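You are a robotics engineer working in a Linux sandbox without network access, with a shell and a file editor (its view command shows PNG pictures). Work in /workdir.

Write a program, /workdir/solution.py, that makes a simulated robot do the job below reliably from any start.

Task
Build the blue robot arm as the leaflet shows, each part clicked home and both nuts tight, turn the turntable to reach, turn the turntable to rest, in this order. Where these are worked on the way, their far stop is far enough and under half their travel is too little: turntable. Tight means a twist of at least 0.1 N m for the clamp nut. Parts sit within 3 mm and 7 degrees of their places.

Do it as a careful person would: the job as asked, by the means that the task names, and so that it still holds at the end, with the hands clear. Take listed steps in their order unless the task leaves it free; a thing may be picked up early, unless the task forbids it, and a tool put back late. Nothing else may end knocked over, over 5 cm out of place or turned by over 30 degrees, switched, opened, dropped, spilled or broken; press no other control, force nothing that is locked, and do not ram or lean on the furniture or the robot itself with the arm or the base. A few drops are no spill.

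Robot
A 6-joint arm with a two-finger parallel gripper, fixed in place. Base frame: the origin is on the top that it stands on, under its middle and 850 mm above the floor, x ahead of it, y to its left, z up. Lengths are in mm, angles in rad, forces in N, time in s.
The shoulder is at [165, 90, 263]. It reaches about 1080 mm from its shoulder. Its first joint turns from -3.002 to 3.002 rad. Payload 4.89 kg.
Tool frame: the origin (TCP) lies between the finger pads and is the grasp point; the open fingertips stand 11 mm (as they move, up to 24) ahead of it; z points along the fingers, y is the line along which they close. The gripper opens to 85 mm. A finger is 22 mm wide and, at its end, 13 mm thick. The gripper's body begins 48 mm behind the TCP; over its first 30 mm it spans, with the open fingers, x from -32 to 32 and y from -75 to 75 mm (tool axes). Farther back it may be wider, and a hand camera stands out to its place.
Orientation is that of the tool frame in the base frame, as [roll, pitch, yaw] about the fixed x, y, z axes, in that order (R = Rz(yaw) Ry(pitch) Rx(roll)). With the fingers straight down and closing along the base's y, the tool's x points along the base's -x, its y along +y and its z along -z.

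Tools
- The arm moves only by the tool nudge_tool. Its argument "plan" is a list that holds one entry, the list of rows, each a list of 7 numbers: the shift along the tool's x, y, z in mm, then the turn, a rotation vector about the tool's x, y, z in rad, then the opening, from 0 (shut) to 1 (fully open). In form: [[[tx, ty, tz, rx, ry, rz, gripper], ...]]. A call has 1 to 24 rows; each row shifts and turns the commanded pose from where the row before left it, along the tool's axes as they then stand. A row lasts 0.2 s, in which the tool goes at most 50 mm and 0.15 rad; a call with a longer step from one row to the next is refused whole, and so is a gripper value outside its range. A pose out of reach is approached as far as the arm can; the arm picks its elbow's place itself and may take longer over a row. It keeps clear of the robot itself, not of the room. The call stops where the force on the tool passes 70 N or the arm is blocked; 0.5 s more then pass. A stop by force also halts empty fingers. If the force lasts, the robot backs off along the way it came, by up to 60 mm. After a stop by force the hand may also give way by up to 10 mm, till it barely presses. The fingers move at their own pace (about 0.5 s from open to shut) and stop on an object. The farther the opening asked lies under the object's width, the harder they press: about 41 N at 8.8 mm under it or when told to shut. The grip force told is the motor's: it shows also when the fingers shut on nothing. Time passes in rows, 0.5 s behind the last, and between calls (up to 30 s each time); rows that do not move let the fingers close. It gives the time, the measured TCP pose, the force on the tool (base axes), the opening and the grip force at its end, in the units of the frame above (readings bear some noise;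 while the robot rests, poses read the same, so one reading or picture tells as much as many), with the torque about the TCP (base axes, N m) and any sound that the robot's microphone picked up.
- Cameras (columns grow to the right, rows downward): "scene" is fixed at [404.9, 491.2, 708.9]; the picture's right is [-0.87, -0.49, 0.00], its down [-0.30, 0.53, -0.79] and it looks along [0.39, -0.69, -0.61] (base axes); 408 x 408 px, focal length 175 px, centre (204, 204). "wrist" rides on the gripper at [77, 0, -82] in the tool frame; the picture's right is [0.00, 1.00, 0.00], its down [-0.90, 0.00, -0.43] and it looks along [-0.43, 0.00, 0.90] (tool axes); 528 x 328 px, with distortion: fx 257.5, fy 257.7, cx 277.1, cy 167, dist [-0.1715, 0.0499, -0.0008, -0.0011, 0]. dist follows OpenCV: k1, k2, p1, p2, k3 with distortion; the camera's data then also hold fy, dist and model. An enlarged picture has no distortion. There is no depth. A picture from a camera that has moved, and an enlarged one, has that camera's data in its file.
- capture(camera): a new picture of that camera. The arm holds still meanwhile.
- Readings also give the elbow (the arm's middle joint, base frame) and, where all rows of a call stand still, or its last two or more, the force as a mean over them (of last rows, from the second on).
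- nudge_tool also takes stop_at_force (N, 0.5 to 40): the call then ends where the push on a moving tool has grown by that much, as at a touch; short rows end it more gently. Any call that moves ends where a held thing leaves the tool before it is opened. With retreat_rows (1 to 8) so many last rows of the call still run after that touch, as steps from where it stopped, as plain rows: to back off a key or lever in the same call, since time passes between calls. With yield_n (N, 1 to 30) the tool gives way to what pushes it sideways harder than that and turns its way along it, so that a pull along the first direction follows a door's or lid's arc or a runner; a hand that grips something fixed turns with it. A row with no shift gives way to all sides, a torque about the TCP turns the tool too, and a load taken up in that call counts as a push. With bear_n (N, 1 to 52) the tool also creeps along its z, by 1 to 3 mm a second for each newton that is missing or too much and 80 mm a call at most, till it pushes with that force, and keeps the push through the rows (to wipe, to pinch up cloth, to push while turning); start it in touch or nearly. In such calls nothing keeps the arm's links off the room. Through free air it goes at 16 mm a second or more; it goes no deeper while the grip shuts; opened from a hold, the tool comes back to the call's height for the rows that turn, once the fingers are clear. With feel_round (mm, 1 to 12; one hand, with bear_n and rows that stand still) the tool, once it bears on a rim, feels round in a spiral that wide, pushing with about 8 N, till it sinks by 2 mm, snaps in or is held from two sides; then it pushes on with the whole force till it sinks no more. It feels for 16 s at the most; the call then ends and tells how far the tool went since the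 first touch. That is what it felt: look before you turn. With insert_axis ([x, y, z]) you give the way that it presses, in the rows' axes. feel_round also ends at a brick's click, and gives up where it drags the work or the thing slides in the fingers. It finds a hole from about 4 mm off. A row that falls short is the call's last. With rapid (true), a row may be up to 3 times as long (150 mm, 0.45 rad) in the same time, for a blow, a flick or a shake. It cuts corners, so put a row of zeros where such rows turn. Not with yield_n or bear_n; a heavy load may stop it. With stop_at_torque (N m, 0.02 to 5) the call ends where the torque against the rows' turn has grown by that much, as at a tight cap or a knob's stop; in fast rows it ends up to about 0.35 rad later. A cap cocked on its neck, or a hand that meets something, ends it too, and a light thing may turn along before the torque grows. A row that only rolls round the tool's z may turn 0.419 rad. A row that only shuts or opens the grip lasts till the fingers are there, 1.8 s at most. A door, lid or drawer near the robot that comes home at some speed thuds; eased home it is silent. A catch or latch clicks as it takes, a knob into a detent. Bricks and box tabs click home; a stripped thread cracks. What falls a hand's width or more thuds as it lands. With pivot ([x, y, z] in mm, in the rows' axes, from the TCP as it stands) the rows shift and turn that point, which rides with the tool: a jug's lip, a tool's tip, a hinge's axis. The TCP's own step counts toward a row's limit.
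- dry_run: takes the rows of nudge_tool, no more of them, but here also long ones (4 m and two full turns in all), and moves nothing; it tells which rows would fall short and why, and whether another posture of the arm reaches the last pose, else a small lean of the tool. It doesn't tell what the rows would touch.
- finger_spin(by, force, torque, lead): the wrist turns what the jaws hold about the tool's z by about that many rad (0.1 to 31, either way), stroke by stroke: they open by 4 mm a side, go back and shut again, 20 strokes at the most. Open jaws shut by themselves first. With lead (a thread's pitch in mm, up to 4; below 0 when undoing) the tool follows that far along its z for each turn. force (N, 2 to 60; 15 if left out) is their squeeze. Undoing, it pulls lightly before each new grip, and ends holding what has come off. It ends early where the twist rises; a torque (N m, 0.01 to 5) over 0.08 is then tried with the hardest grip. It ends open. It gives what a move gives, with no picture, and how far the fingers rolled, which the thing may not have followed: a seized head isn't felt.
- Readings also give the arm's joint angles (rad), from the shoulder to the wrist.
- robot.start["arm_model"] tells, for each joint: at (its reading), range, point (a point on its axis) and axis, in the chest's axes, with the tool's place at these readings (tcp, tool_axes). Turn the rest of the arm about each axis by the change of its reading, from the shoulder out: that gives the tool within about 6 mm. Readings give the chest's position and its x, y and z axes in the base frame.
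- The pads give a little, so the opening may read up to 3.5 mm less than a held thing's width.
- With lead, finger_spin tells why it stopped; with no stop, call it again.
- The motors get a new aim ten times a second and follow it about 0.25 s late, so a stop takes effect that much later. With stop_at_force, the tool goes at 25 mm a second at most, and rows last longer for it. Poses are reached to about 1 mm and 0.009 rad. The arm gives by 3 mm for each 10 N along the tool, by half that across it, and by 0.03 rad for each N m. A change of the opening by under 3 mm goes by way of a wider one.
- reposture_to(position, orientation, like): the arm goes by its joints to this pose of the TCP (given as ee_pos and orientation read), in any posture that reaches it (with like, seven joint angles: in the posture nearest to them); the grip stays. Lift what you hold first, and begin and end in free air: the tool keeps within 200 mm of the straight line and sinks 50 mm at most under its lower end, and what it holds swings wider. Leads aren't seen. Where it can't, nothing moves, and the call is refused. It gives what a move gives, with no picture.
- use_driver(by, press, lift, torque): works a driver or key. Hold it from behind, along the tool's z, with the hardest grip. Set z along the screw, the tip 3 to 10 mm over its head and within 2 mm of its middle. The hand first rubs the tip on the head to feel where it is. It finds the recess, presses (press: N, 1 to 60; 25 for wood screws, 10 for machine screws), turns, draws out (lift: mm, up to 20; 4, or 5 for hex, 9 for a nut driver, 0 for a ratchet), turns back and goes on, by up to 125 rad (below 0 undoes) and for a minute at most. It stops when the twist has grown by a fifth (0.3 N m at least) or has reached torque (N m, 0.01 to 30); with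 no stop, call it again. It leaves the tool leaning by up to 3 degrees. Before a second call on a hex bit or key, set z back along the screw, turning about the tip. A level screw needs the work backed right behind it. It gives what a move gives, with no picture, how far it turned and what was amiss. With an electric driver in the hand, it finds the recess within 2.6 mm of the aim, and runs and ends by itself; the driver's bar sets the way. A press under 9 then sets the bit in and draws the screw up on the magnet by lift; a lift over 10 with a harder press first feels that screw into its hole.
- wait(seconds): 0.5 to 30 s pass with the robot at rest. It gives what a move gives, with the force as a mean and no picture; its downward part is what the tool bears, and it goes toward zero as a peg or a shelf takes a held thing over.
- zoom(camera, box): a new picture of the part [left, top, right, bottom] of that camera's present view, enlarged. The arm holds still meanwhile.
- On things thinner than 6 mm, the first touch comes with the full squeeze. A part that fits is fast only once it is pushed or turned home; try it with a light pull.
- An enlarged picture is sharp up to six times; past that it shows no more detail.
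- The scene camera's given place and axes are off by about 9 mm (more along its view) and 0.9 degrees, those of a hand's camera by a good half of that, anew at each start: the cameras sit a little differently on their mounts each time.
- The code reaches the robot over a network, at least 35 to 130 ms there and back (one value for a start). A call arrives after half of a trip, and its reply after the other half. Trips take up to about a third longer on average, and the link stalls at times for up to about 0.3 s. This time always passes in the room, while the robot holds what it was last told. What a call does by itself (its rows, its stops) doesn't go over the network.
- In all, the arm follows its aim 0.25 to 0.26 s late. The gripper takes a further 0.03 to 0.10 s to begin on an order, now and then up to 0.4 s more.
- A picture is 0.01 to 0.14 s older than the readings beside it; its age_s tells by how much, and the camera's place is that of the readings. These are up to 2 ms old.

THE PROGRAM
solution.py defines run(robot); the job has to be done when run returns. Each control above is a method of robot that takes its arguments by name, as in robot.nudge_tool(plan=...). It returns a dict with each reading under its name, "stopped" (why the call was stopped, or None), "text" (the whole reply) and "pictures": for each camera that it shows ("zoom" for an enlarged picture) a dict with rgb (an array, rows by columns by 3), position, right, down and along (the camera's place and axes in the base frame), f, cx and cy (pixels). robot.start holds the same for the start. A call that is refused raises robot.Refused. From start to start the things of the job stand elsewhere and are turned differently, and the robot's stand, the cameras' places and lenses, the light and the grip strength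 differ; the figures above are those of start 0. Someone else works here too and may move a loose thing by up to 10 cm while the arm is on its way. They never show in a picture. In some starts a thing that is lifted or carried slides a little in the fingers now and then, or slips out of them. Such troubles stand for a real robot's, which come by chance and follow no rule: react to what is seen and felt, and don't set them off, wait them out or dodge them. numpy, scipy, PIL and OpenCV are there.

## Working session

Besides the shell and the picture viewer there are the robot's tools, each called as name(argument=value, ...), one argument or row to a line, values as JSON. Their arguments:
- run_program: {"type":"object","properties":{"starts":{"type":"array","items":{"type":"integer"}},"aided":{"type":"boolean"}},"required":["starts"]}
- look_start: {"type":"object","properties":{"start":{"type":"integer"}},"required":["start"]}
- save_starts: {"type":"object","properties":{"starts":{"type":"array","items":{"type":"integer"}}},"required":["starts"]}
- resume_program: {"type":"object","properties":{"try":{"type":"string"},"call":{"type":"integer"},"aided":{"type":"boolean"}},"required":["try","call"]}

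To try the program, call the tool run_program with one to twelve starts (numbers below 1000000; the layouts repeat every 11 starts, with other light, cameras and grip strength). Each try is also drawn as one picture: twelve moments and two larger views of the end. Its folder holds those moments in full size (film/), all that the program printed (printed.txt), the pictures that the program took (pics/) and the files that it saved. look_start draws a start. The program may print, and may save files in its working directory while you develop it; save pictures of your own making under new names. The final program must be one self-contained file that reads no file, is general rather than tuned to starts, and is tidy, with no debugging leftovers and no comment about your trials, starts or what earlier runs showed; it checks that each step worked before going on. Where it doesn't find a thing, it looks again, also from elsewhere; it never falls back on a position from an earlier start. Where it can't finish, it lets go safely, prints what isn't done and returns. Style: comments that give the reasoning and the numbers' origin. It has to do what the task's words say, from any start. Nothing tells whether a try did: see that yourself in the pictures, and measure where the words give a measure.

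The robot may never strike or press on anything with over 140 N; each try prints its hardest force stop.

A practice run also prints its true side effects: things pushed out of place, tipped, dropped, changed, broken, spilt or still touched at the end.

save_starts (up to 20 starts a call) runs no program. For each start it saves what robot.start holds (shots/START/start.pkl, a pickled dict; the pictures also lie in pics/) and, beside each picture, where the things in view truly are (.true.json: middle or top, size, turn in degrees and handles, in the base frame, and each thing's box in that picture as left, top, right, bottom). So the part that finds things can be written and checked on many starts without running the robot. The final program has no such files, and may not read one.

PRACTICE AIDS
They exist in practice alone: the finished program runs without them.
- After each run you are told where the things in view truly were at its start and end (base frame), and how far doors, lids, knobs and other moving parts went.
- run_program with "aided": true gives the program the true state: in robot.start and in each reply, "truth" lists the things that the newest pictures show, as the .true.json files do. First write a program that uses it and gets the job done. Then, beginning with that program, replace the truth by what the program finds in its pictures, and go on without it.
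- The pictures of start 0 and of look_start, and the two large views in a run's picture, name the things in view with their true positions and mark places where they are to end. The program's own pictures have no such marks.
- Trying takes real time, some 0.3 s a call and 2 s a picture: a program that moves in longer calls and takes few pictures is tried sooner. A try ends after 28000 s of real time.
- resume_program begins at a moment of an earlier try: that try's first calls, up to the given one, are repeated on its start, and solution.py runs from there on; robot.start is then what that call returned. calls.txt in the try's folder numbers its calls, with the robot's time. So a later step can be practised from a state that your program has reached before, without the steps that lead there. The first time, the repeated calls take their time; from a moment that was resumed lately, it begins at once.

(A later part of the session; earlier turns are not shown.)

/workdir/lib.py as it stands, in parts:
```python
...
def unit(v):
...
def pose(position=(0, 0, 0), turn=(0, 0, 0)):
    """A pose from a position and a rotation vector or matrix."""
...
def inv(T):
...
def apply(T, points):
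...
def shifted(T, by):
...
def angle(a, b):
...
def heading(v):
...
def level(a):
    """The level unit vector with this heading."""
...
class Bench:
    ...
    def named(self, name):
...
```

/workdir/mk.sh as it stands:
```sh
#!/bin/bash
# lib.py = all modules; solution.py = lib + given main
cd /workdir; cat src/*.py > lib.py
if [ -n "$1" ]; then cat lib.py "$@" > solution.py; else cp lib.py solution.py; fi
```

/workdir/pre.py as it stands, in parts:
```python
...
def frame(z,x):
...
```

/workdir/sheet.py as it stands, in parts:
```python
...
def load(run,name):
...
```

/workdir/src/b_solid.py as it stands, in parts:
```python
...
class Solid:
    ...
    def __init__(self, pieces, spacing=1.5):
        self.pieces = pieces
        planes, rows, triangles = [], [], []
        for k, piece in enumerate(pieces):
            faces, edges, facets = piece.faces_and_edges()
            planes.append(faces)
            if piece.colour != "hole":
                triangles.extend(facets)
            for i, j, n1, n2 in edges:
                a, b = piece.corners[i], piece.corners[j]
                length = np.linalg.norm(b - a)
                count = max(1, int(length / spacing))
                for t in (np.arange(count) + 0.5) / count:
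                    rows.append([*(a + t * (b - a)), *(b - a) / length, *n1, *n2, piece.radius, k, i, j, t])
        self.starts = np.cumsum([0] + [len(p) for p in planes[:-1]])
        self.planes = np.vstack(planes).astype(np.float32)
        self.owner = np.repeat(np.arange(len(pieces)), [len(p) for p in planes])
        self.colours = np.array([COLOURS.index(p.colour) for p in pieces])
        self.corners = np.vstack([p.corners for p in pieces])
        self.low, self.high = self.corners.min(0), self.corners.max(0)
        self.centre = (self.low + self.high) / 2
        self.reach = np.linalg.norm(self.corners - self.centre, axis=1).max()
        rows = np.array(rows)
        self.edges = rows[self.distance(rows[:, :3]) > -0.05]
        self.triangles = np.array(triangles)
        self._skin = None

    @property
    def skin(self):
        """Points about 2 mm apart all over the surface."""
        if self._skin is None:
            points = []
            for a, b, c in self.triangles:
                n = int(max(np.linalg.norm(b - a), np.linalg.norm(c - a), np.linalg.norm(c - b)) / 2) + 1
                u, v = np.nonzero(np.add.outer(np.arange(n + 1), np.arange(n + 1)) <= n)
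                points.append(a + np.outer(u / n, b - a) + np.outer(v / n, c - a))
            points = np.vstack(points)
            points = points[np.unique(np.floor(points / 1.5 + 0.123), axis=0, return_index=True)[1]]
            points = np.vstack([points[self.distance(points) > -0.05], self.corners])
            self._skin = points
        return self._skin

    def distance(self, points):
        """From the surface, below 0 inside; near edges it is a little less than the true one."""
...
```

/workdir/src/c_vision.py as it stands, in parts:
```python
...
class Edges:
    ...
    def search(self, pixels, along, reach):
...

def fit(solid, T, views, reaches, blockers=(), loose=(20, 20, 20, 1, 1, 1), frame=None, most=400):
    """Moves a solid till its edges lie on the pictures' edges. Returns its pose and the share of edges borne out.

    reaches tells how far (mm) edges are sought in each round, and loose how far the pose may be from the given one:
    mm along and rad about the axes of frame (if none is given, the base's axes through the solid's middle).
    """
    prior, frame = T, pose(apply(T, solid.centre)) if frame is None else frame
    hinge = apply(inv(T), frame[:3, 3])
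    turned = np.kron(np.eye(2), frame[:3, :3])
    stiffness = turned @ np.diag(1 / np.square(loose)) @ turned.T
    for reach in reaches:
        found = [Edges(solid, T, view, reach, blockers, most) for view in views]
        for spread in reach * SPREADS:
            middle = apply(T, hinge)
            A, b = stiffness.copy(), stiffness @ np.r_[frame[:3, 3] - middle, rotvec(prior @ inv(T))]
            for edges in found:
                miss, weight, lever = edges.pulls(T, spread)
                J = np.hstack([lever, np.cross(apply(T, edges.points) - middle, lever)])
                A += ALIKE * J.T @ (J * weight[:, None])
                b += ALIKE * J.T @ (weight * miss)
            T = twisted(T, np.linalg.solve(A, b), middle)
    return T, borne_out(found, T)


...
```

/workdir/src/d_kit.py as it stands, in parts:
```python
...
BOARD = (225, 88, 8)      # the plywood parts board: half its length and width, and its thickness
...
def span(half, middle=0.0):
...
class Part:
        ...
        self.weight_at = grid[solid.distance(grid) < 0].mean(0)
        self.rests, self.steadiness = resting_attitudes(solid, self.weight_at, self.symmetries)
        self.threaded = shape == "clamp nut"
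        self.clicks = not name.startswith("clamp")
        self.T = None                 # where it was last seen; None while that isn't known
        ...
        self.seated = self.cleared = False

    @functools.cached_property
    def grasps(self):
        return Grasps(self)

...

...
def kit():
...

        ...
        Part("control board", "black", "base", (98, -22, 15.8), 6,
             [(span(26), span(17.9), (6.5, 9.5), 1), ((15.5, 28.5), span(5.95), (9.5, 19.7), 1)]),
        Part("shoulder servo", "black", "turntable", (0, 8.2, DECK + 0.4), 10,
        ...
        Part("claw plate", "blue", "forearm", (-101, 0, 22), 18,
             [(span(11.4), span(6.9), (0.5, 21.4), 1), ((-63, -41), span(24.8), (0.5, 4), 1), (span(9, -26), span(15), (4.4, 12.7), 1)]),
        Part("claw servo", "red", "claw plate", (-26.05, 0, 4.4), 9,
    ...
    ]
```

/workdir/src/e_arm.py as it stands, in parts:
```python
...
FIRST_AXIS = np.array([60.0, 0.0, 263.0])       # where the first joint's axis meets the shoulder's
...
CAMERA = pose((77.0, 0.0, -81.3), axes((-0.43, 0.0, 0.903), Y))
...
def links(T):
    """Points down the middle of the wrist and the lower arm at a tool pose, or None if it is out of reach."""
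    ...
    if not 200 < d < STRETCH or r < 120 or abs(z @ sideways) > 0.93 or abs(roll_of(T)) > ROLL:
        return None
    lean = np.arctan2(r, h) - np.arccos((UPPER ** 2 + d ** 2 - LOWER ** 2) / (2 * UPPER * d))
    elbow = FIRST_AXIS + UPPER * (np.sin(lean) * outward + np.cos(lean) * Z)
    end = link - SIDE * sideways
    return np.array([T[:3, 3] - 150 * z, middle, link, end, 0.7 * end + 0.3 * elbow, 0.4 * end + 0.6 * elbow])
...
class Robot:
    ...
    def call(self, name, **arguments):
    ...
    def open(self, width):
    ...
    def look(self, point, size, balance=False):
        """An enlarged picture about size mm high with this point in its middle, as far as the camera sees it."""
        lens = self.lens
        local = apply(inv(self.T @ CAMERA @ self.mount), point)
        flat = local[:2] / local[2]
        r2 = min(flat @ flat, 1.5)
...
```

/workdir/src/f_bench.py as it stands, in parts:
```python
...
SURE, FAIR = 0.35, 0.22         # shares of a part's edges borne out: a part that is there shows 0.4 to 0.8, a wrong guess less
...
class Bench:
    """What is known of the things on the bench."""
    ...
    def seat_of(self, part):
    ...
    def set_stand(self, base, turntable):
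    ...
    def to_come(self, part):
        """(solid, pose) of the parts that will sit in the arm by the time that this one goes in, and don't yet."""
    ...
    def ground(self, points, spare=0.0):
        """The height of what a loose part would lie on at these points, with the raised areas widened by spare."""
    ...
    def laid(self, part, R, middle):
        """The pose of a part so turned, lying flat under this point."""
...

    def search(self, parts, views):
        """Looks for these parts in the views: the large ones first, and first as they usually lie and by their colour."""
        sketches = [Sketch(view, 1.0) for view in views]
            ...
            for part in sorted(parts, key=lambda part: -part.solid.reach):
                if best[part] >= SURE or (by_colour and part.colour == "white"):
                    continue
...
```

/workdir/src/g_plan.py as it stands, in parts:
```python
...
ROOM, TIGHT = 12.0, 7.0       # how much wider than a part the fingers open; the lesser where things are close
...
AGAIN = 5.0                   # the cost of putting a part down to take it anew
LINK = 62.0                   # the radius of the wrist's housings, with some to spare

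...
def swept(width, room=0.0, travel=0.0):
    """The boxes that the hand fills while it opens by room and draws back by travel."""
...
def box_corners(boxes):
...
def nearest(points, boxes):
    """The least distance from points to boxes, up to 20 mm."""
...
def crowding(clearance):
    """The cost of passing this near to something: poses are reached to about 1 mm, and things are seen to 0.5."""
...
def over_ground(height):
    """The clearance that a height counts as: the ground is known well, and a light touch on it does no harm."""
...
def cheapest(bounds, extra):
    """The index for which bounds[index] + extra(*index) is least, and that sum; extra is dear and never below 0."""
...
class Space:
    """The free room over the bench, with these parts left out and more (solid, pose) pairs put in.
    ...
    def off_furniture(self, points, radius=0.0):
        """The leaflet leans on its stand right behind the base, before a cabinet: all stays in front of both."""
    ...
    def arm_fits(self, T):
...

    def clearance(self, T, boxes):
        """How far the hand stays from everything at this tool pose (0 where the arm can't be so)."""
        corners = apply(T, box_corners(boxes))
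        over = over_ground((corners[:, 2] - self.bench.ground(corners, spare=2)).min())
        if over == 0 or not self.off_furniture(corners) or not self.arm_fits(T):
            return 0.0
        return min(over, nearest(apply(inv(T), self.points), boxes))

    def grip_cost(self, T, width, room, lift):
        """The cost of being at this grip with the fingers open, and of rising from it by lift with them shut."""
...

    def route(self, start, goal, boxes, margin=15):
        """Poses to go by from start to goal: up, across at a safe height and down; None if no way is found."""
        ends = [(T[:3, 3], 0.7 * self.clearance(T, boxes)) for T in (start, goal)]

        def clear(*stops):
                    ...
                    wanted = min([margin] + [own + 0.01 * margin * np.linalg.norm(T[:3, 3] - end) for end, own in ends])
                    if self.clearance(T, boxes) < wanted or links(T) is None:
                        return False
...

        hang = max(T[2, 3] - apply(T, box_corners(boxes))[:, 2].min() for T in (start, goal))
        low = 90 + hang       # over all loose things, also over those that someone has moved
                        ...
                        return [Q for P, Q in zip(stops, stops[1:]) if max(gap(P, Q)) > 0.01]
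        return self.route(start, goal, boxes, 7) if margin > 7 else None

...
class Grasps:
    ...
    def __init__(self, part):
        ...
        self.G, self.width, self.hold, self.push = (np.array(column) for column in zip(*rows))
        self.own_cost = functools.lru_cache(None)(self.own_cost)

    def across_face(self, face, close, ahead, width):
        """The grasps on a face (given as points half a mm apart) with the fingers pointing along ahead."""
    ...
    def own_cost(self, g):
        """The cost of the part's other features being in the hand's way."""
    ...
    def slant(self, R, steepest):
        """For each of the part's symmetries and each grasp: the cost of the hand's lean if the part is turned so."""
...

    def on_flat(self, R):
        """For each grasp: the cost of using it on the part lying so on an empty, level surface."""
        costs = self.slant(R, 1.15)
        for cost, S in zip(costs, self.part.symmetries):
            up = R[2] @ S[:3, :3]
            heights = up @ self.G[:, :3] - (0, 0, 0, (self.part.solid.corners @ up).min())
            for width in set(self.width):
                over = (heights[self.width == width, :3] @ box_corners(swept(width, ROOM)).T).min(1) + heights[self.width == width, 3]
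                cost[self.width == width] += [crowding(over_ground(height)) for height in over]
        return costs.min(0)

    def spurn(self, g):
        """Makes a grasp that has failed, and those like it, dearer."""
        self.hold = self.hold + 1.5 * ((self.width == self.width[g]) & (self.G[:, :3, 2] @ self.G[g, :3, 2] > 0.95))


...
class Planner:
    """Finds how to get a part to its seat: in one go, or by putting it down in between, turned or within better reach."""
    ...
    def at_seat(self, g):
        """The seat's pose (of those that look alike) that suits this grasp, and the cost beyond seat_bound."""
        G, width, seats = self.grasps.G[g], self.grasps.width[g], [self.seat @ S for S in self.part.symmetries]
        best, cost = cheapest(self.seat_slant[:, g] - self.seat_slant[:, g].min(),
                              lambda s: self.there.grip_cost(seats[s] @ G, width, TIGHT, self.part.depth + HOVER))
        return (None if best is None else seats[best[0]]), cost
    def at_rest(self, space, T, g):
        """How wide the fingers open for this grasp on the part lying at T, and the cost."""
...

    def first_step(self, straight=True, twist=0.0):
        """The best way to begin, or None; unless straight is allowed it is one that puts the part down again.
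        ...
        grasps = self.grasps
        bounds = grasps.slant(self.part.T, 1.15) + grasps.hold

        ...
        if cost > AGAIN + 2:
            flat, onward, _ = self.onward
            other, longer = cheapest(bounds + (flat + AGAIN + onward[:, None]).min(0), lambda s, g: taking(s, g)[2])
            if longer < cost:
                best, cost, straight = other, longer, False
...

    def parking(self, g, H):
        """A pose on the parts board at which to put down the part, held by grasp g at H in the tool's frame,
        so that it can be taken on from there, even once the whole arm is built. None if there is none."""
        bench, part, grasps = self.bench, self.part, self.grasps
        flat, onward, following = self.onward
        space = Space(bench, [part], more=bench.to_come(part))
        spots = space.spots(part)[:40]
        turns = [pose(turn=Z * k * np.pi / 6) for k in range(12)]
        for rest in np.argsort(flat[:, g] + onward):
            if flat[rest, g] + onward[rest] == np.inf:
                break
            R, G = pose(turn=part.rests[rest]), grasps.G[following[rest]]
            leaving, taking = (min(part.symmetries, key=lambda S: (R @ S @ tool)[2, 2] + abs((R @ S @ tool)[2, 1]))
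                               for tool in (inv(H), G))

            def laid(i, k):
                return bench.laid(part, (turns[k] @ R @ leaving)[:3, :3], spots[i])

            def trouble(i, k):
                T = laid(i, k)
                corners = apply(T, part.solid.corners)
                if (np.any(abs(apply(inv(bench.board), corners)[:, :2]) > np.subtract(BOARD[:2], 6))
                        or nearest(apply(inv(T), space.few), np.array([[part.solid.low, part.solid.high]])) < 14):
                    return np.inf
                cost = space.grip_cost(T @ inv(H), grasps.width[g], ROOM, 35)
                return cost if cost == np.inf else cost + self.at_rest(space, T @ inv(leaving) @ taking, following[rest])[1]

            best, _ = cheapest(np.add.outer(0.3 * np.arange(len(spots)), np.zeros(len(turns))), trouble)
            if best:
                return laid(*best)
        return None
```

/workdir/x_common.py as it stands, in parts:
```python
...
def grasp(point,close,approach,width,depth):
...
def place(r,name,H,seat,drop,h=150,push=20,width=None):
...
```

```bash
cd /workdir && cp -r src src_018 && python3 - <<'E'
import re
def sub(f,a,b,n=1):
    s=open(f).read(); assert s.count(a)==n,(f,a,s.count(a)); open(f,'w').write(s.replace(a,b))
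f='src/e_arm.py'
sub(f,'''        return None
    lean = np.arctan2(r, h)''','''        return None
    if heading(outward) < -1.8 or h < -105 or np.hypot(*(T[:2, 3] - FIRST_AXIS[:2])) < 230:      # it would meet its own body
        return None
    lean = np.arctan2(r, h)''')
sub(f,'''        lens = self.lens
        local = apply(inv(self.T @ CAMERA''','''        lens = self.lens
        self.call("wait", seconds=0.5)        # a picture is older than the pose told with it, so the arm must be still
        local = apply(inv(self.T @ CAMERA''')
f='src/c_vision.py'
sub(f,'''def fit(solid, T, views, reaches, blockers=(), loose=(20, 20, 20, 1, 1, 1), frame=None, most=400):''',
'''def fit(solid, T, views, reaches, blockers=(), loose=(20, 20, 20, 1, 1, 1), frame=None, most=400, first=None):''')
sub(f,'''    mm along and rad about the axes of frame (if none is given, the base's axes through the solid's middle).
    """''','''    mm along and rad about the axes of frame (if none is given, the base's axes through the solid's middle).
    The search begins at the pose first, if that is given.
    """''')
sub(f,'''    hinge = apply(inv(T), frame[:3, 3])
''','''    hinge = apply(inv(T), frame[:3, 3])
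    T = T if first is None else first
''')
f='src/b_solid.py'
sub(f,'''        self.triangles = np.array(triangles)
        self._skin = None

    @property
    def skin(self):
        """Points about 2 mm apart all over the surface."""
        if self._skin is None:
            points = []
            for a, b, c in self.triangles:
                n = int(max(np.linalg.norm(b - a), np.linalg.norm(c - a), np.linalg.norm(c - b)) / 2) + 1
                u, v = np.nonzero(np.add.outer(np.arange(n + 1), np.arange(n + 1)) <= n)
                points.append(a + np.outer(u / n, b - a) + np.outer(v / n, c - a))
            points = np.vstack(points)
            points = points[np.unique(np.floor(points / 1.5 + 0.123), axis=0, return_index=True)[1]]
            points = np.vstack([points[self.distance(points) > -0.05], self.corners])
            self._skin = points
        return self._skin
''','''        self.triangles = np.array(triangles)
        self.boxes = np.array([(p.corners.min(0), p.corners.max(0)) for p in pieces])

    @functools.cached_property
    def skin(self):
        """Points about 2 mm apart all over the surface."""
        points = []
        for a, b, c in self.triangles:
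            n = int(max(np.linalg.norm(b - a), np.linalg.norm(c - a), np.linalg.norm(c - b)) / 2) + 1
            u, v = np.nonzero(np.add.outer(np.arange(n + 1), np.arange(n + 1)) <= n)
            points.append(a + np.outer(u / n, b - a) + np.outer(v / n, c - a))
        points = np.vstack(points)
        points = points[np.unique(np.floor(points / 1.5 + 0.123), axis=0, return_index=True)[1]]
        return np.vstack([points[self.distance(points) > -0.05], self.corners])
''')
f='src/f_bench.py'
sub(f,'''    def search(self, parts, views):
        """Looks for these parts in the views: the large ones first, and first as they usually lie and by their colour."""''',
'''    def search(self, parts, views, enough=SURE):
        """Looks for these parts in the views, till enough of their edges are borne out: the large ones first, and
        first as they usually lie and by their colour."""''')
sub(f,"best[part] >= SURE or (by_colour","best[part] >= enough or (by_colour")

f='src/d_kit.py'
sub(f,'''    @property
    def middle(self):''','''    def falls_to(self, up, rest):
        """Whether the part topples into this resting attitude if it is let go on the bench with this direction of it up."""
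        arms = self.solid.corners - self.weight_at
        for _ in range(60):
            foot = arms[(arms @ up).argmin()]
            up = unit(up + 0.03 * unit(foot - up * (foot @ up)))
        return any(angle(S[:3, :3] @ up, rest[2]) < 0.1 for S in self.symmetries)

    @property
    def middle(self):''')

f='src/g_plan.py'
sub(f,'''    def clearance(self, T, boxes):
        """How far the hand stays from everything at this tool pose (0 where the arm can't be so)."""
        corners = apply(T, box_corners(boxes))
        over = over_ground((corners[:, 2] - self.bench.ground(corners, spare=2)).min())
        if over == 0 or not self.off_furniture(corners) or not self.arm_fits(T):
            return 0.0
        return min(over, nearest(apply(inv(T), self.points), boxes))
''','''    def room_round(self, T, boxes):
        """How far boxes at this pose stay from everything."""
        corners = apply(T, box_corners(boxes))
        over = over_ground((corners[:, 2] - self.bench.ground(corners, spare=2)).min())
        return min(over, nearest(apply(inv(T), self.points), boxes)) if over and self.off_furniture(corners) else 0.0

    def clearance(self, T, boxes):
        """How far the hand, given as boxes, stays from everything at this tool pose (0 where the arm can't be so)."""
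        room = self.room_round(T, boxes)
        return room if room and self.arm_fits(T) else 0.0
''')
sub(f,'''    def route(self, start, goal, boxes, margin=15):
        """Poses to go by from start to goal: up, across at a safe height and down; None if no way is found."""
        ends = [(T[:3, 3], 0.7 * self.clearance(T, boxes)) for T in (start, goal)]
''','''    def route(self, start, goal, bodies, margin=15):
        """Poses to go by from start to goal: up, across at a safe height and down; None if no way is found.

        bodies are (pose in the tool's frame, boxes) pairs: the hand and what it holds.
        """
        def room(T):
            return min(self.room_round(T @ H, boxes) for H, boxes in bodies) if self.arm_fits(T) else 0.0

        ends = [(T[:3, 3], 0.7 * room(T)) for T in (start, goal)]
''')
sub(f,"if self.clearance(T, boxes) < wanted or links(T) is None:","if room(T) < wanted or links(T) is None:")
sub(f,"hang = max(T[2, 3] - apply(T, box_corners(boxes))[:, 2].min() for T in (start, goal))","hang = max(T[2, 3] - apply(T @ H, box_corners(boxes))[:, 2].min() for T in (start, goal) for H, boxes in bodies)")
sub(f,"return self.route(start, goal, boxes, 7) if","return self.route(start, goal, bodies, 7) if")
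sub(f,'''        self.own_cost = functools.lru_cache(None)(self.own_cost)
''','''        self.own_cost = functools.lru_cache(None)(self.own_cost)
        self.failures = np.zeros(len(rows))
''')
sub(f,'''    def on_flat(self, R):
        """For each grasp: the cost of using it on the part lying so on an empty, level surface."""
        costs = self.slant(R, 1.15)
        for cost, S in zip(costs, self.part.symmetries):
            up = R[2] @ S[:3, :3]
            heights = up @ self.G[:, :3] - (0, 0, 0, (self.part.solid.corners @ up).min())
            for width in set(self.width):
                over = (heights[self.width == width, :3] @ box_corners(swept(width, ROOM)).T).min(1) + heights[self.width == width, 3]
                cost[self.width == width] += [crowding(over_ground(height)) for height in over]
        return costs.min(0)

    def spurn(self, g):
        """Makes a grasp that has failed, and those like it, dearer."""
        self.hold = self.hold + 1.5 * ((self.width == self.width[g]) & (self.G[:, :3, 2] @ self.G[g, :3, 2] > 0.95))
''','''    def headroom(self, R):
        """For each of the part's symmetries and each grasp: how far the open hand's lowest point is over the part's."""
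        ups = np.array([R[2, :3] @ S[:3, :3] for S in self.part.symmetries])
        heights = np.einsum("si,gij->sgj", ups, self.G[:, :3])
        over = heights[..., 3] - (self.part.solid.corners @ ups.T).min(0)[:, None]
        for width in set(self.width):
            over[:, self.width == width] += (heights[:, self.width == width, :3] @ box_corners(swept(width, ROOM)).T).min(2)
        return over

    def taking(self, R):
        """For each grasp: the cost of using it on the part lying so on an empty, level surface."""
        return (self.slant(R, STEEPEST) + np.vectorize(lambda height: crowding(over_ground(height)))(self.headroom(R))).min(0)

    def leaving(self, R):
        """For each of the part's symmetries and each grasp: how far over the ground the part has to be let go in this
        attitude, for the hand to stay clear of it, and the cost."""
        drop = np.maximum(0, 2 - self.headroom(R))
        return drop, self.slant(R, STEEPEST) + np.where(drop < 12, drop / 2, np.inf)

    @functools.cached_property
    def releases(self):
        """The ways to put the part down, as (the number of a resting attitude, the attitude that it is let go in, the
        cost for each grasp). Let go on a corner it topples, so it can be turned farther than the hand can lean."""
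        part, ways = self.part, []
        for rest, (R, steady) in enumerate(zip(part.rests, part.steadiness)):
            for tilt, k in [(0, 0), *itertools.product((0.3, 0.6, 0.9, 1.2), range(8))]:
                tilted, farther = (pose(turn=a * level(k * np.pi / 4))[:3, :3] @ R for a in (tilt, tilt + 0.2))
                if not tilt or (part.falls_to(tilted[2], R) and part.falls_to(farther[2], R)):
                    fall = np.subtract(*(((part.weight_at - part.solid.corners) @ A[2]).max() for A in (tilted, R)))
                    risk = (0.35 / steady) ** 2 * (1 + fall / 3) + (tilt > 0) + 2 * tilt
                    ways.append((rest, tilted, self.leaving(tilted)[1].min(0) + risk))
        return ways

    def spurn(self, g):
        """Makes a grasp that has failed, and those like it, dearer: by twice as much each time."""
        alike = (self.width == self.width[g]) & (self.G[:, :3, 2] @ self.G[g, :3, 2] > 0.95)
        self.hold = self.hold + 1.5 * alike * 2 ** self.failures
        self.failures += alike
''')
sub(f,'''LINK = 62.0 ''','''STEEPEST = 1.15               # the most that the hand leans at a part on the bench: then its body is about to touch
LINK = 62.0 ''')
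sub(f,'''        best, cost = cheapest(self.seat_slant[:, g] - self.seat_slant[:, g].min(),
''','''        best, cost = cheapest(self.seat_slant[:, g] - np.nan_to_num(self.seat_slant[:, g].min(), posinf=0),
''')
a=open(f).read()
i=a.index('    @functools.cached_property\n    def onward'); j=a.index('    def first_step')
a=a[:i]+'''    def by_parking(self, onward):
        """For each grasp: the cost of putting the part down from it and going on, given that of going on from each rest."""
        return AGAIN + np.min([cost + onward[rest] for rest, _, cost in self.grasps.releases], axis=0)

    @functools.cached_property
    def onward(self):
        """For each resting attitude: the cost of the best way on to the seat, and its first grasp."""
        grasps = self.grasps
        takings = [grasps.taking(R) + grasps.hold for R in self.part.rests]
        ways = [cheapest(cost + self.seat_bound,
                         lambda g: np.inf if grasps.own_cost(g) == np.inf else grasps.own_cost(g) + self.at_seat(g)[1])
                for cost in takings]
        for _ in range(2):
            later = self.by_parking([cost for _, cost in ways])
            ways = [min(way, cheapest(cost + later, grasps.own_cost), key=lambda way: way[1]) for way, cost in zip(ways, takings)]
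        return [cost for _, cost in ways], [index and index[0] for index, _ in ways]

'''+a[j:]
i=a.index('    def parking')
a=a[:i]+'''    def parking(self, g, H):
        """Where on the parts board to put down the part, held by grasp g at H in the tool's frame, so that it can be
        taken on from there, even once the whole arm is built: its pose as it is let go, and as it will lie then.
        None if there is no such place."""
        bench, part, grasps = self.bench, self.part, self.grasps
        onward, following = self.onward
        space = Space(bench, [part], more=bench.to_come(part))
        spots, corners = space.spots(part)[:40], part.solid.corners
        turns = [pose(turn=Z * k * np.pi / 6)[:3, :3] for k in range(12)]
        for rest, tilted, costs in sorted(grasps.releases, key=lambda way: way[2][g] + onward[way[0]])[:6]:
            if costs[g] + onward[rest] == np.inf:
                break
            R, G = part.rests[rest], grasps.G[following[rest]]
            drops, costs = (values[:, g] for values in grasps.leaving(tilted))
            S = part.symmetries[costs.argmin()]
            again = min(part.symmetries, key=lambda S: (R[2] @ (S @ G)[:3, :3]) @ Z + abs((R[2] @ (S @ G)[:3, :3]) @ Y))
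            foot = corners[(corners @ tilted[2]).argmin()]

            def poses(i, k):
                lying = bench.laid(part, turns[k] @ R, spots[i])
                return pose((*apply(lying, foot)[:2], BOARD[2] + drops[costs.argmin()]), turns[k] @ tilted) @ pose(-foot) @ S, lying

            def trouble(i, k):
                leaving, lying = poses(i, k)
                if (np.any(abs(apply(inv(bench.board) @ lying, corners)[:, :2]) > np.subtract(BOARD[:2], 6))
                        or min(nearest(apply(inv(T), space.few), part.solid.boxes) for T in (leaving, lying)) < 14):
                    return np.inf
                cost = space.grip_cost(leaving @ inv(H), grasps.width[g], ROOM, 35)
                return cost if cost == np.inf else cost + self.at_rest(space, lying @ again, following[rest])[1]

            best, _ = cheapest(np.add.outer(0.3 * np.arange(len(spots)), np.zeros(len(turns))), trouble)
            if best:
                return poses(*best)
        return None
'''
open(f,'w').write(a)
sub(f,"bounds = grasps.slant(self.part.T, 1.15) + grasps.hold","bounds = grasps.slant(self.part.T, STEEPEST) + grasps.hold")
sub(f,'''            flat, onward, _ = self.onward
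            other, longer = cheapest(bounds + (flat + AGAIN + onward[:, None]).min(0), lambda s, g: taking(s, g)[2])
''','''            other, longer = cheapest(bounds + self.by_parking(self.onward[0]), lambda s, g: taking(s, g)[2])
''')
E
cat > t10.py <<'E'
exec(open('dv.py').read())
b=Bench(); b.base,b.board,Ts=pickle.load(open('scene%s.pkl'%sys.argv[1],'rb')); b.turntable=b.base
if sys.argv[1]=='6': b.set_stand(shifted(b.base,[-43,-10,0]),shifted(b.base,[-43,-10,0]))
for p,T in zip(b.parts,Ts): p.T=T
for p in b.parts:
    if (len(sys.argv)<3 and 'right' not in p.name and 'blue' not in p.name) or any(a in p.name for a in sys.argv[2:]):
        t0=time.time(); pl=Planner(b,p); gr=p.grasps; gr.releases; t1=time.time(); on,nx=pl.onward
        print(p.name,'%.0fs %.0fs'%(t1-t0,time.time()-t1),len(gr.releases))
        for k,R in enumerate(p.rests):
            g=nx[k]
            if g is None: print('   up',R[2].round(2)+0,'NO WAY'); continue
            to,tl,c=min(gr.releases,key=lambda w:w[2][g]+on[w[0]]); direct=gr.taking(R)[g]+gr.hold[g]+pl.seat_bound[g]+gr.own_cost(g)+pl.at_seat(g)[1]
            dr,cs=gr.leaving(tl); s=cs[:,g].argmin()
            print('  ',k,'up',R[2].round(1)+0,'st %.2f cost %.1f'%(p.steadiness[k],on[k]),'w%.1f'%gr.width[g],'dir',gr.G[g][:3,2].round(1)+0,'SEAT' if abs(direct-on[k])<1e-6 else '-> %d tilt %.1f drop %.0f'%(to,angle(tl[2],p.rests[to][2]),dr[s,g]))
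    p.seated=True; p.T=b.seat_of(p)
E
./mk.sh; timeout 500 python3 t10.py 0 2>&1 | cut -c1-150
```

```text
battery pack 3s 3s 65
   0 up [ 0.  0. -1.] st 0.95 cost 16.9 w51.7 dir [ 0.  -0.7  0.7] -> 2 tilt 0.0 drop 0
   1 up [0. 0. 1.] st 0.93 cost 1.2 w29.7 dir [ 0.3  0.  -1. ] SEAT
   2 up [0. 1. 0.] st 0.62 cost 9.0 w51.7 dir [ 0.  -0.7 -0.7] -> 1 tilt 0.0 drop 0
   3 up [ 0. -1.  0.] st 0.62 cost 9.0 w51.7 dir [ 0.   0.7 -0.7] -> 1 tilt 0.0 drop 0
   4 up [1. 0. 0.] st 0.39 cost 9.0 w29.7 dir [-0.7  0.  -0.7] -> 1 tilt 0.0 drop 0
   5 up [-1.  0.  0.] st 0.38 cost 9.0 w29.7 dir [ 0.7  0.  -0.7] -> 1 tilt 0.0 drop 0
control board 1s 0s 34
   up [ 0.08  0.   -1.  ] NO WAY
   1 up [0. 0. 1.] st 0.78 cost 1.8 w35.8 dir [ 0.  0. -1.] SEAT
   up [ 0.   -0.87  0.49] NO WAY
shoulder servo 2s 4s 58
   0 up [0. 0. 1.] st 0.92 cost 3.0 w36.7 dir [ 0.  0. -1.] SEAT
   1 up [ 0.  -0.4 -0.9] st 0.60 cost 20.7 w36.7 dir [-0.5  0.   0.9] -> 3 tilt 0.0 drop 0
   2 up [ 0. -1.  0.] st 0.39 cost 13.7 w20.2 dir [-0.3  1.   0. ] -> 0 tilt 0.9 drop 0
   3 up [ 1.  -0.3  0. ] st 0.34 cost 11.3 w36.7 dir [-0.7  0.  -0.7] -> 0 tilt 0.0 drop 0
   4 up [-0.6  0.8  0. ] st 0.27 cost 11.2 w39.5 dir [ 0.  -0.7 -0.7] -> 0 tilt 0.0 drop 0
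   5 up [-1.  -0.3  0. ] st 0.31 cost 13.1 w20.2 dir [1. 0. 0.] -> 0 tilt 0.9 drop 0
clamp bar 1s 2s 20
   0 up [0. 0. 1.] st 1.12 cost 1.5 w15.9 dir [ 0.  0. -1.] SEAT
   1 up [ 0. -1.  0.] st 0.44 cost 14.0 w7.8 dir [ 0.7 -0.7  0. ] -> 0 tilt 0.9 drop 0
left clamp nut 1s 2s 42
   0 up [ 0.  0. -1.] st 1.02 cost 36.0 w16.7 dir [0.3 0.  1. ] -> 2 tilt 0.3 drop 2
   1 up [0. 0. 1.] st 0.60 cost 2.6 w16.7 dir [ 0.  0. -1.] SEAT
   2 up [0.7 0.7 0. ] st 0.16 cost 14.3 w16.7 dir [ 0.5  0.  -0.9] -> 1 tilt 0.3 drop 0
   3 up [0.1 0.8 0.6] st 0.13 cost 11.7 w16.7 dir [ 0.7  0.  -0.7] -> 1 tilt 0.0 drop 1
upper arm 1s 1s 50
   0 up [0. 1. 0.] st 0.99 cost 4.6 w39.8 dir [ 0.  -0.5 -0.9] SEAT
   1 up [-1.  0.  0.] st 0.50 cost 4.5 w13.8 dir [ 0.7  0.  -0.7] SEAT
   2 up [ 0.  -1.   0.3] st 0.74 cost 3.1 w39.8 dir [ 0.   0.5 -0.9] SEAT
   3 up [1.  0.  0.2] st 0.51 cost 16.0 w13.8 dir [-1.   0.   0.3] -> 0 tilt 0.6 drop 0
   4 up [ 0.  0. -1.] st 0.13 cost 12.6 w23.8 dir [0.  0.9 0.5] -> 2 tilt 0.0 drop 1
elbow servo 1s 4s 61
   0 up [0. 0. 1.] st 0.82 cost 2.8 w31.3 dir [ 0.  0. -1.] SEAT
   1 up [ 0.  -0.4 -0.9] st 0.61 cost 24.5 w31.3 dir [ 0.  -0.5  0.9] -> 6 tilt 0.0 drop 0
   2 up [ 0. -1.  0.] st 0.36 cost 13.7 w17.0 dir [-0.5  0.9  0. ] -> 0 tilt 0.9 drop 0
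   3 up [-0.7  0.7  0. ] st 0.20 cost 13.4 w17.0 dir [ 1.  -0.3  0. ] -> 0 tilt 0.9 drop 0
   4 up [ 0.9 -0.4  0. ] st 0.30 cost 12.9 w17.0 dir [-1.   0.3  0. ] -> 0 tilt 0.9 drop 0
   5 up [-0.9 -0.4  0. ] st 0.28 cost 13.0 w17.0 dir [1.  0.3 0. ] -> 0 tilt 0.9 drop 0
   6 up [0. 1. 0.] st 0.15 cost 8.4 w31.3 dir [ 0.  -0.7 -0.7] SEAT
servo clip 1s 3s 36
   0 up [0. 1. 0.] st 0.89 cost 3.7 w48.4 dir [ 0.  -0.5 -0.9] SEAT
   1 up [ 0.  0. -1.] st 0.68 cost 12.5 w48.4 dir [ 0.  -0.7  0.7] -> 0 tilt 0.0 drop 1
   2 up [0. 0. 1.] st 0.36 cost 1.0 w48.4 dir [ 0.  0. -1.] SEAT
   3 up [1. 0. 0.] st 0.27 cost 9.9 w13.9 dir [ 0.5  0.  -0.9] -> 2 tilt 0.0 drop 0
forearm 2s 1s 38
   0 up [ 0. -1.  0.] st 0.95 cost 12.3 w16.0 dir [ 0.   0.5 -0.9] -> 2 tilt 0.0 drop 0
   1 up [0. 1. 0.] st 0.93 cost 12.1 w16.0 dir [ 0.  -0.5 -0.9] -> 2 tilt 0.0 drop 0
   2 up [0. 0. 1.] st 0.50 cost 1.0 w13.8 dir [ 0.  0. -1.] SEAT
   3 up [-0.2  0.  -1. ] st 0.18 cost 25.8 w5.8 dir [0.7 0.  0.7] -> 1 tilt 0.9 drop 0
claw plate 1s 0s 51
   0 up [0. 0. 1.] st 1.22 cost 0.8 w13.8 dir [ 0.  0. -1.] SEAT
   1 up [ 0.  0. -1.] st 0.60 cost 15.6 w49.6 dir [0.5 0.  0.9] -> 6 tilt 0.0 drop 0
   up [-0.08 -0.81 -0.58] NO WAY
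   up [-0.08  0.81 -0.58] NO WAY
   up [-0.33 -0.95  0.  ] NO WAY
   up [-0.33  0.95  0.  ] NO WAY
   6 up [-1.  0.  0.] st 0.18 cost 3.4 w13.8 dir [ 0.7  0.  -0.7] SEAT
claw servo 1s 5s 67
   0 up [1. 0. 0.] st 0.97 cost 14.8 w32.0 dir [-0.9  0.  -0.5] -> 2 tilt 0.0 drop 0
   1 up [-1.  0.  0.] st 0.97 cost 14.8 w32.0 dir [ 0.9  0.  -0.5] -> 2 tilt 0.0 drop 0
   2 up [0. 0. 1.] st 0.44 cost 2.1 w32.0 dir [ 0.  0. -1.] SEAT
   3 up [0.  1.  0.3] st 0.41 cost 9.6 w11.9 dir [ 0.  -0.5 -0.9] -> 2 tilt 0.0 drop 0
   4 up [ 0.  -0.6 -0.8] st 0.30 cost 17.4 w11.9 dir [0.  1.  0.3] -> 5 tilt 0.0 drop 0
   5 up [ 0.  -1.   0.3] st 0.37 cost 9.6 w11.9 dir [ 0.   0.5 -0.9] -> 2 tilt 0.0 drop 0
green claw finger 1s 1s 47
   0 up [0. 0. 1.] st 1.14 cost 3.2 w9.2 dir [ 0.  0. -1.] SEAT
   1 up [ 0.  0. -1.] st 0.29 cost 31.6 w9.2 dir [-0.6 -0.3  0.7] -> 2 tilt 1.2 drop 0
   2 up [-0.3  1.   0. ] st 0.42 cost 15.1 w10.1 dir [-0.3 -1.   0. ] -> 0 tilt 0.9 drop 0
```

```bash
cd /workdir && cat > ed.py <<'E'
def sub(f,a,b,n=1):
    f='src/'+f if not f.startswith(('src/','x_','/')) else f
    s=open(f).read(); assert s.count(a)==n,(f,a,s.count(a)); open(f,'w').write(s.replace(a,b))
def cut(f,a,b,new):
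    f='src/'+f if not f.startswith(('src/','x_','/')) else f
    s=open(f).read(); assert s.count(a)==1,(f,a,s.count(a)); i=s.index(a); j=s.index(b,i+1) if b else len(s); open(f,'w').write(s[:i]+new+s[j:])
E
python3 - <<'E'
from ed import *
sub('d_kit.py','''((15.5, 28.5), span(5.95), (9.5, 19.7), 1)]),''','''((15.5, 28.5), span(5.95), (9.5, 19.7), 1),
              ((-27, 28.9), span(4), (8, 10.5), 0)]),''')
sub('d_kit.py','''(span(9, -26), span(15), (4.4, 12.7), 1)]),''','''(span(9, -26), span(15), (4.4, 12.7), 1),
              (span(11), span(6.5), (0, 21.9), 2), ((-63.7, -40), span(24), (0.5, 4), 0)]),''')
sub('g_plan.py','itertools.product((0.3, 0.6, 0.9, 1.2), range(8))','itertools.product((0.3, 0.6, 0.9, 1.15, 1.35), range(8))')
sub('g_plan.py','for a in (tilt, tilt + 0.2)','for a in (tilt, tilt + 0.15)')
E
./mk.sh; timeout 500 python3 t10.py 0 control plate green left 2>&1 | cut -c1-150
```

```text
control board 2s 0s 41
   up [ 0.08  0.   -1.  ] NO WAY
   1 up [0. 0. 1.] st 0.78 cost 1.8 w35.8 dir [ 0.  0. -1.] SEAT
   2 up [ 0.  -0.9  0.5] st 0.13 cost 5.3 w55.9 dir [ 0.   0.9 -0.5] SEAT
left clamp nut 1s 2s 50
   0 up [ 0.  0. -1.] st 1.02 cost 36.0 w16.7 dir [0.3 0.  1. ] -> 2 tilt 0.3 drop 2
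   1 up [0. 0. 1.] st 0.60 cost 2.6 w16.7 dir [ 0.  0. -1.] SEAT
   2 up [0.7 0.7 0. ] st 0.16 cost 14.3 w16.7 dir [ 0.5  0.  -0.9] -> 1 tilt 0.3 drop 0
   3 up [0.1 0.8 0.6] st 0.13 cost 11.7 w16.7 dir [ 0.7  0.  -0.7] -> 1 tilt 0.0 drop 1
claw plate 2s 2s 56
   0 up [0. 0. 1.] st 1.22 cost 0.8 w13.8 dir [ 0.  0. -1.] SEAT
   1 up [ 0.  0. -1.] st 0.60 cost 14.9 w49.6 dir [0.9 0.  0.5] -> 0 tilt 1.1 drop 0
   2 up [-0.1 -0.8 -0.6] st 0.25 cost 16.2 w23.7 dir [0. 1. 0.] -> 0 tilt 0.6 drop 0
   3 up [-0.1  0.8 -0.6] st 0.25 cost 16.2 w23.7 dir [ 0. -1.  0.] -> 0 tilt 0.6 drop 0
   4 up [-0.3 -0.9  0. ] st 0.20 cost 11.8 w21.9 dir [0. 1. 0.] -> 0 tilt 0.9 drop 0
   5 up [-0.3  0.9  0. ] st 0.20 cost 11.8 w21.9 dir [ 0. -1.  0.] -> 0 tilt 0.9 drop 0
   6 up [-1.  0.  0.] st 0.18 cost 3.4 w13.8 dir [ 0.7  0.  -0.7] SEAT
green claw finger 1s 1s 54
   0 up [0. 0. 1.] st 1.14 cost 3.2 w9.2 dir [ 0.  0. -1.] SEAT
   1 up [ 0.  0. -1.] st 0.29 cost 21.6 w9.2 dir [-0.8 -0.4  0.5] -> 0 tilt 1.1 drop 4
   2 up [-0.3  1.   0. ] st 0.42 cost 15.1 w10.1 dir [-0.3 -1.   0. ] -> 0 tilt 0.9 drop 0
```

```bash
cd /workdir && python3 - <<'E'
exec(open('dv.py').read())
b=Bench(); p=b.named('control board'); gr=p.grasps
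print(p.weight_at)
t=gr.taking(p.rests[0]); hr=gr.headroom(p.rests[0])[0]
seen={}
for g in range(len(t)):
    k=(gr.width[g],tuple(gr.G[g][:3,2].round(2)+0))
    if gr.slant(p.rests[0],1.15)[0,g]<np.inf: seen[k]=max(seen.get(k,(-99,)),(hr[g],t[g],gr.own_cost(g)))
for k,v in seen.items(): print(k[0],np.array(k[1]),np.array(v))
for rest,tl,c in gr.releases: print(rest,tl[2].round(2),end=' ; ')
E
```

```text
[4.77 0.28 9.85]
35.8 [0. 0. 1.] [8.33 0.01 0.  ]
35.8 [0.26 0.   0.97] [8.57 0.19 0.  ]
35.8 [0.5  0.   0.87] [7.88 0.58 0.  ]
35.8 [0.71 0.   0.71] [7.31 1.18 0.  ]
35.8 [0.87 0.   0.5 ] [7.2  2.   0.03]
35.8 [-0.87  0.    0.5 ] [7.18 1.45 0.  ]
35.8 [-0.71  0.    0.71] [7.46 0.77 0.  ]
35.8 [-0.5   0.    0.87] [8.2 0.3 0. ]
35.8 [-0.26  0.    0.97] [9.1  0.05 0.  ]
11.9 [0. 0. 1.] [5.51 0.01  inf]
11.9 [0.26 0.   0.97] [6.05 0.19  inf]
11.9 [0.5  0.   0.87] [5.18 0.58  inf]
11.9 [0.71 0.   0.71] [4.62 1.18  inf]
11.9 [0.87 0.   0.5 ] [4.76 2.    inf]
11.9 [-0.87  0.    0.5 ] [4.81 1.45  inf]
11.9 [-0.71  0.    0.71] [4.67 0.77  inf]
11.9 [-0.5   0.    0.87] [5.68 0.3   inf]
11.9 [-0.26  0.    0.97] [6.37 0.05  inf]
55.9 [0.   0.87 0.5 ] [-0.47   inf  0.  ]
55.9 [0.   0.71 0.71] [-0.26   inf  0.  ]
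55.9 [0.   0.5  0.87] [1.33 0.72 0.  ]
55.9 [0.   0.26 0.97] [1.82 0.23 0.  ]
55.9 [0. 0. 1.] [2.34 0.03 0.  ]
55.9 [ 0.   -0.26  0.97] [1.82 0.23 0.  ]
55.9 [ 0.   -0.5   0.87] [1.33 0.72 0.  ]
55.9 [ 0.   -0.71  0.71] [-0.26   inf  0.  ]
55.9 [ 0.   -0.87  0.5 ] [-0.47   inf  0.  ]
0 [ 0.08  0.   -1.  ] ; 0 [ 0.37  0.   -0.93] ; 0 [ 0.29 -0.21 -0.93] ; 0 [ 0.08 -0.3  -0.95] ; 0 [-0.13 -0.21 -0.97] ; 0 [-0.22 -0.   -0.98] ; 0 [-0.13  0.21 -0.97] ; 0 [ 0.08  0.3  -0.95] ; 0 [ 0.29  0.21 -0.93] ; 0 [ 0.63  0.   -0.78] ; 0 [-0.49 -0.   -0.87] ; 0 [ 0.47  0.4  -0.79] ; 0 [ 0.83  0.   -0.55] ; 0 [-0.73 -0.   -0.68] ; 0 [ 0.94  0.   -0.33] ; 1 [0. 0. 1.] ; 1 [0.   0.3  0.96] ; 1 [-0.21  0.21  0.96] ; 1 [-0.3   0.    0.96] ; 1 [-0.21 -0.21  0.96] ; 1 [-0.   -0.3   0.96] ; 1 [ 0.21 -0.21  0.96] ; 1 [ 0.3  -0.    0.96] ; 1 [0.21 0.21 0.96] ; 1 [0.   0.56 0.83] ; 1 [-0.4   0.4   0.83] ; 1 [-0.56  0.    0.83] ; 1 [-0.4  -0.4   0.83] ; 1 [-0.   -0.56  0.83] ; 1 [ 0.4  -0.4   0.83] ; 1 [ 0.56 -0.    0.83] ; 1 [0.4  0.4  0.83] ; 1 [-0.55  0.55  0.62] ; 1 [-0.78  0.    0.62] ; 1 [-0.55 -0.55  0.62] ; 1 [ 0.55 -0.55  0.62] ; 1 [ 0.78 -0.    0.62] ; 1 [0.55 0.55 0.62] ; 1 [-0.65  0.65  0.41] ; 2 [ 0.   -0.87  0.49] ; 2 [ 0.3  -0.83  0.47] ; 
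```

```bash
cd /workdir && python3 - <<'E'
from ed import *
sub('d_kit.py','for _ in range(60):','for _ in range(200):')
E
./mk.sh; timeout 500 python3 t10.py 0 control bar green left fore elbow 2>&1 | cut -c1-150
```

```text
control board 3s 0s 68
   0 up [ 0.1  0.  -1. ] st 0.61 cost 16.1 w35.8 dir [0.7 0.  0.7] -> 1 tilt 1.4 drop 0
   1 up [0. 0. 1.] st 0.78 cost 1.8 w35.8 dir [ 0.  0. -1.] SEAT
   2 up [ 0.  -0.9  0.5] st 0.13 cost 5.3 w55.9 dir [ 0.   0.9 -0.5] SEAT
clamp bar 2s 2s 34
   0 up [0. 0. 1.] st 1.12 cost 1.5 w15.9 dir [ 0.  0. -1.] SEAT
   1 up [ 0. -1.  0.] st 0.44 cost 14.0 w7.8 dir [ 0.7 -0.7  0. ] -> 0 tilt 0.9 drop 0
left clamp nut 2s 1s 48
   0 up [ 0.  0. -1.] st 1.02 cost 36.0 w16.7 dir [0.3 0.  1. ] -> 2 tilt 0.3 drop 2
   1 up [0. 0. 1.] st 0.60 cost 2.6 w16.7 dir [ 0.  0. -1.] SEAT
   2 up [0.7 0.7 0. ] st 0.16 cost 14.3 w16.7 dir [ 0.5  0.  -0.9] -> 1 tilt 0.3 drop 0
   3 up [0.1 0.8 0.6] st 0.13 cost 11.7 w16.7 dir [ 0.7  0.  -0.7] -> 1 tilt 0.0 drop 1
elbow servo 3s 2s 74
   0 up [0. 0. 1.] st 0.82 cost 2.8 w31.3 dir [ 0.  0. -1.] SEAT
   1 up [ 0.  -0.4 -0.9] st 0.61 cost 24.5 w31.3 dir [ 0.  -0.5  0.9] -> 6 tilt 0.0 drop 0
   2 up [ 0. -1.  0.] st 0.36 cost 13.5 w17.0 dir [0. 1. 0.] -> 0 tilt 0.9 drop 0
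   3 up [-0.7  0.7  0. ] st 0.20 cost 12.9 w17.0 dir [ 0.7 -0.7  0. ] -> 0 tilt 0.9 drop 0
   4 up [ 0.9 -0.4  0. ] st 0.30 cost 12.9 w17.0 dir [-1.   0.3  0. ] -> 0 tilt 0.9 drop 0
   5 up [-0.9 -0.4  0. ] st 0.28 cost 13.0 w17.0 dir [1.  0.3 0. ] -> 0 tilt 0.9 drop 0
   6 up [0. 1. 0.] st 0.15 cost 8.4 w31.3 dir [ 0.  -0.7 -0.7] SEAT
forearm 2s 1s 71
   0 up [ 0. -1.  0.] st 0.95 cost 12.3 w16.0 dir [ 0.   0.5 -0.9] -> 2 tilt 0.0 drop 0
   1 up [0. 1. 0.] st 0.93 cost 12.1 w16.0 dir [ 0.  -0.5 -0.9] -> 2 tilt 0.0 drop 0
   2 up [0. 0. 1.] st 0.50 cost 1.0 w13.8 dir [ 0.  0. -1.] SEAT
   3 up [-0.2  0.  -1. ] st 0.18 cost 22.0 w5.8 dir [0. 0. 1.] -> 1 tilt 0.9 drop 0
green claw finger 1s 1s 67
   0 up [0. 0. 1.] st 1.14 cost 3.2 w9.2 dir [ 0.  0. -1.] SEAT
   1 up [ 0.  0. -1.] st 0.29 cost 21.6 w9.2 dir [-0.8 -0.4  0.5] -> 0 tilt 1.1 drop 4
   2 up [-0.3  1.   0. ] st 0.42 cost 13.6 w10.1 dir [ 0.5 -0.9  0. ] -> 0 tilt 0.9 drop 0
```

```bash
cd /workdir && sed -n 40,75p runs/018_start7/log.txt | cut -c1-220; grep -h "regard" runs/018_start*/log.txt runs/017*/log.txt | grep SLIP | cut -c1-150 | awk '{ if ($4<0.2) print }'
```

```text
 230 == left clamp nut  rt 612 cpu 134
 238   examine 0.39 [307.6  65.2   0. ][ 0.2 -0.1 -6.9] moved 0.3 0.03 ['o17', 'o18']
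 238   take w16.7+12 tip[6. 0. 8.] dir[ 0.5  0.  -0.9] lean 30 roll -0.4 cost 11.3 PARK 
 254   holds w16.8 [ 0.   0.  -0.2][ 0.  -0.3  0. ]
 259   regard kept 0.46 free 0.50 [ 0.2 -0.4 -0.1][-0.   1.2  0.1] 
 262      nudge_ {'stop_at_force': 3} h=-88.4 F [ 0.2 -0.2  0.8] w16.8 ['stopped in row 10: force']
 264 == left clamp nut  rt 645 cpu 137
 270   examine 0.53 [629.1 -16.2   8. ][  0.   -0.1 148.9] moved 0.3 0.03 ['o19', 'o20']
 270   take w16.7+12 tip[0. 0. 5.] dir[ 0.  0. -1.] lean 0 roll 0.0 cost 2.6 seat 
 283   holds w16.8 [0.5 0.  0.6][0.  0.1 0. ]
 286   regard kept 0.43 free 0.43 [-0.4 -0.2  0.1][-0.   1.4 -0. ] 
 286   track 0.61 [0.1 0.2 0. ][0.  0.  0.3] angle 0.1 ['o21']
 294      nudge_ {'stop_at_force': 3} h=5.4 F [-1.7 -1.5 -0.3] w16.8 ['stopped in row 5: force']
 352      finger {} [817.8 219.  128.8] F [-0.1  0.6 -0.2] w25.5 ['fingers rolled: 18.151', 'strokes: 7']
 416      finger {} [817.9 219.  126.1] F [ 0.   0.2 -1.1] w25.5 ['fingers rolled: 18.85', 'strokes: 7']
 452      finger {} [818.1 219.1 125.1] F [-0.5  0.1  0.9] w25.9 ['fingers rolled: 3.194', 'strokes: 4', 'stopped: the twist at the wrist rose to the torque asked for']
 454   sits left clamp nut True 0.44 0.43 [ 0.1  0.2 -1. ][ 1.   0.6 -0.3] ['o22']
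 454 == right clamp nut  rt 852 cpu 142
 461   examine 0.35 [797.7   4.2   8. ][-0.1 -0.1 -2.5] moved 0.3 0.03 ['o23', 'o24']
 461   search 2 {'right cla': 0.36}
 461   take w16.7+12 tip[0. 0. 5.] dir[ 0.  0. -1.] lean 0 roll 0.1 cost 2.6 seat 
 472   holds w16.4 [ 0.3  0.  -0.1][ 0.  -0.2  0. ]
 478   regard kept 0.39 free 0.41 [-0.2 -0.   0.6][-0.   1.1 -0. ] 
 478   track 0.47 [-0.6 -0.4  0. ][ 0.   0.  -0.1] angle -0.0 ['o25']
 484      nudge_ {'stop_at_force': 3} h=5.5 F [ 0.4 -0.4  0.3] w16.4 ['stopped in row 5: force']
 543      finger {} [885.7 214.9 128.3] F [ 0.8 -0.1  1.4] w25.5 ['fingers rolled: 18.151', 'strokes: 7']
 608      finger {} [885.5 215.4 126.2] F [-1.3 -0.6  0.1] w25.5 ['fingers rolled: 18.85', 'strokes: 7']
 681      finger {} [885.2 215.3 124.5] F [-0.7  0.1 -0.7] w25.5 ['fingers rolled: 8.36', 'strokes: 9']
 748      finger {} [885.2 215.5 121.2] F [-0.4  0.5  0.2] w25.5 ['fingers rolled: 7.627', 'strokes: 9']
 801      finger {} [885.1 215.8 121.3] F [ 0.4  0.  -0.7] w25.5 ['fingers rolled: 8.5', 'strokes: 7', 'stopped: the twist at the wrist rose to the torque asked for']
 803   sits right clamp nut True 0.37 0.40 [-1.   0.4  1.9][-1.8  0.4 -0. ] ['o26']
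 803 == upper arm  rt 1241 cpu 148
 810   examine 0.54 [365.4  60.4  15.7][ 92.2   0.3 109.4] moved 0.3 0.02 ['o27', 'o28']
 810   take w39.8+12 tip[-12.  15. 101.] dir[ 0.  -0.5 -0.9] lean 62 roll -0.1 cost 5.4 seat 
 825   holds w40.1 [0.6 0.  0. ][0.  0.1 0. ]
 831   regard kept 0.66 free 0.74 [ 1.5 -0.6 -0.8][ 0.2 -0.5 -0.3] 
 109   regard kept 0.14 free 0.41 [-0.3 -0.3  5.3][ 0.2 -1.2 -0.3] SLIP 0.45 [ 0.1 -0.2  5.2][ 0.3 -1.2 -0.4]
 497   regard kept 0.08 free 0.42 [ 0.6 -0.   1.9][-0.  1.  0.] SLIP 0.45 [-0.5 -0.   3. ][-0.   0.5 -0. ]
 288   regard kept 0.11 free 0.35 [ 0.1 -0.2  2. ][-0.   1.6  0. ] SLIP 0.39 [-2.4 -0.2  5.8][-0.  -1.8 -0. ]
 290   regard kept 0.16 free 0.43 [-0.3  0.1 -1.6][-0.1  1.  -0. ] SLIP 0.43 [-0.7  0.1 -1.6][-0.1  1.  -0. ]
1003   regard kept 0.07 free 0.42 [ 1.  -0.2  1.3][-0.1  0.5  0.2] SLIP 0.46 [ 1.1 -0.2  1.1][-0.   0.1  0.2]
1088   regard kept 0.19 free 0.29 [ 1.4  0.1 -0.8][ 0.  -4.6 -0.3] SLIP 0.31 [-1.8 -0.2  6.2][ 0.1 -4.7 -0.1]
```

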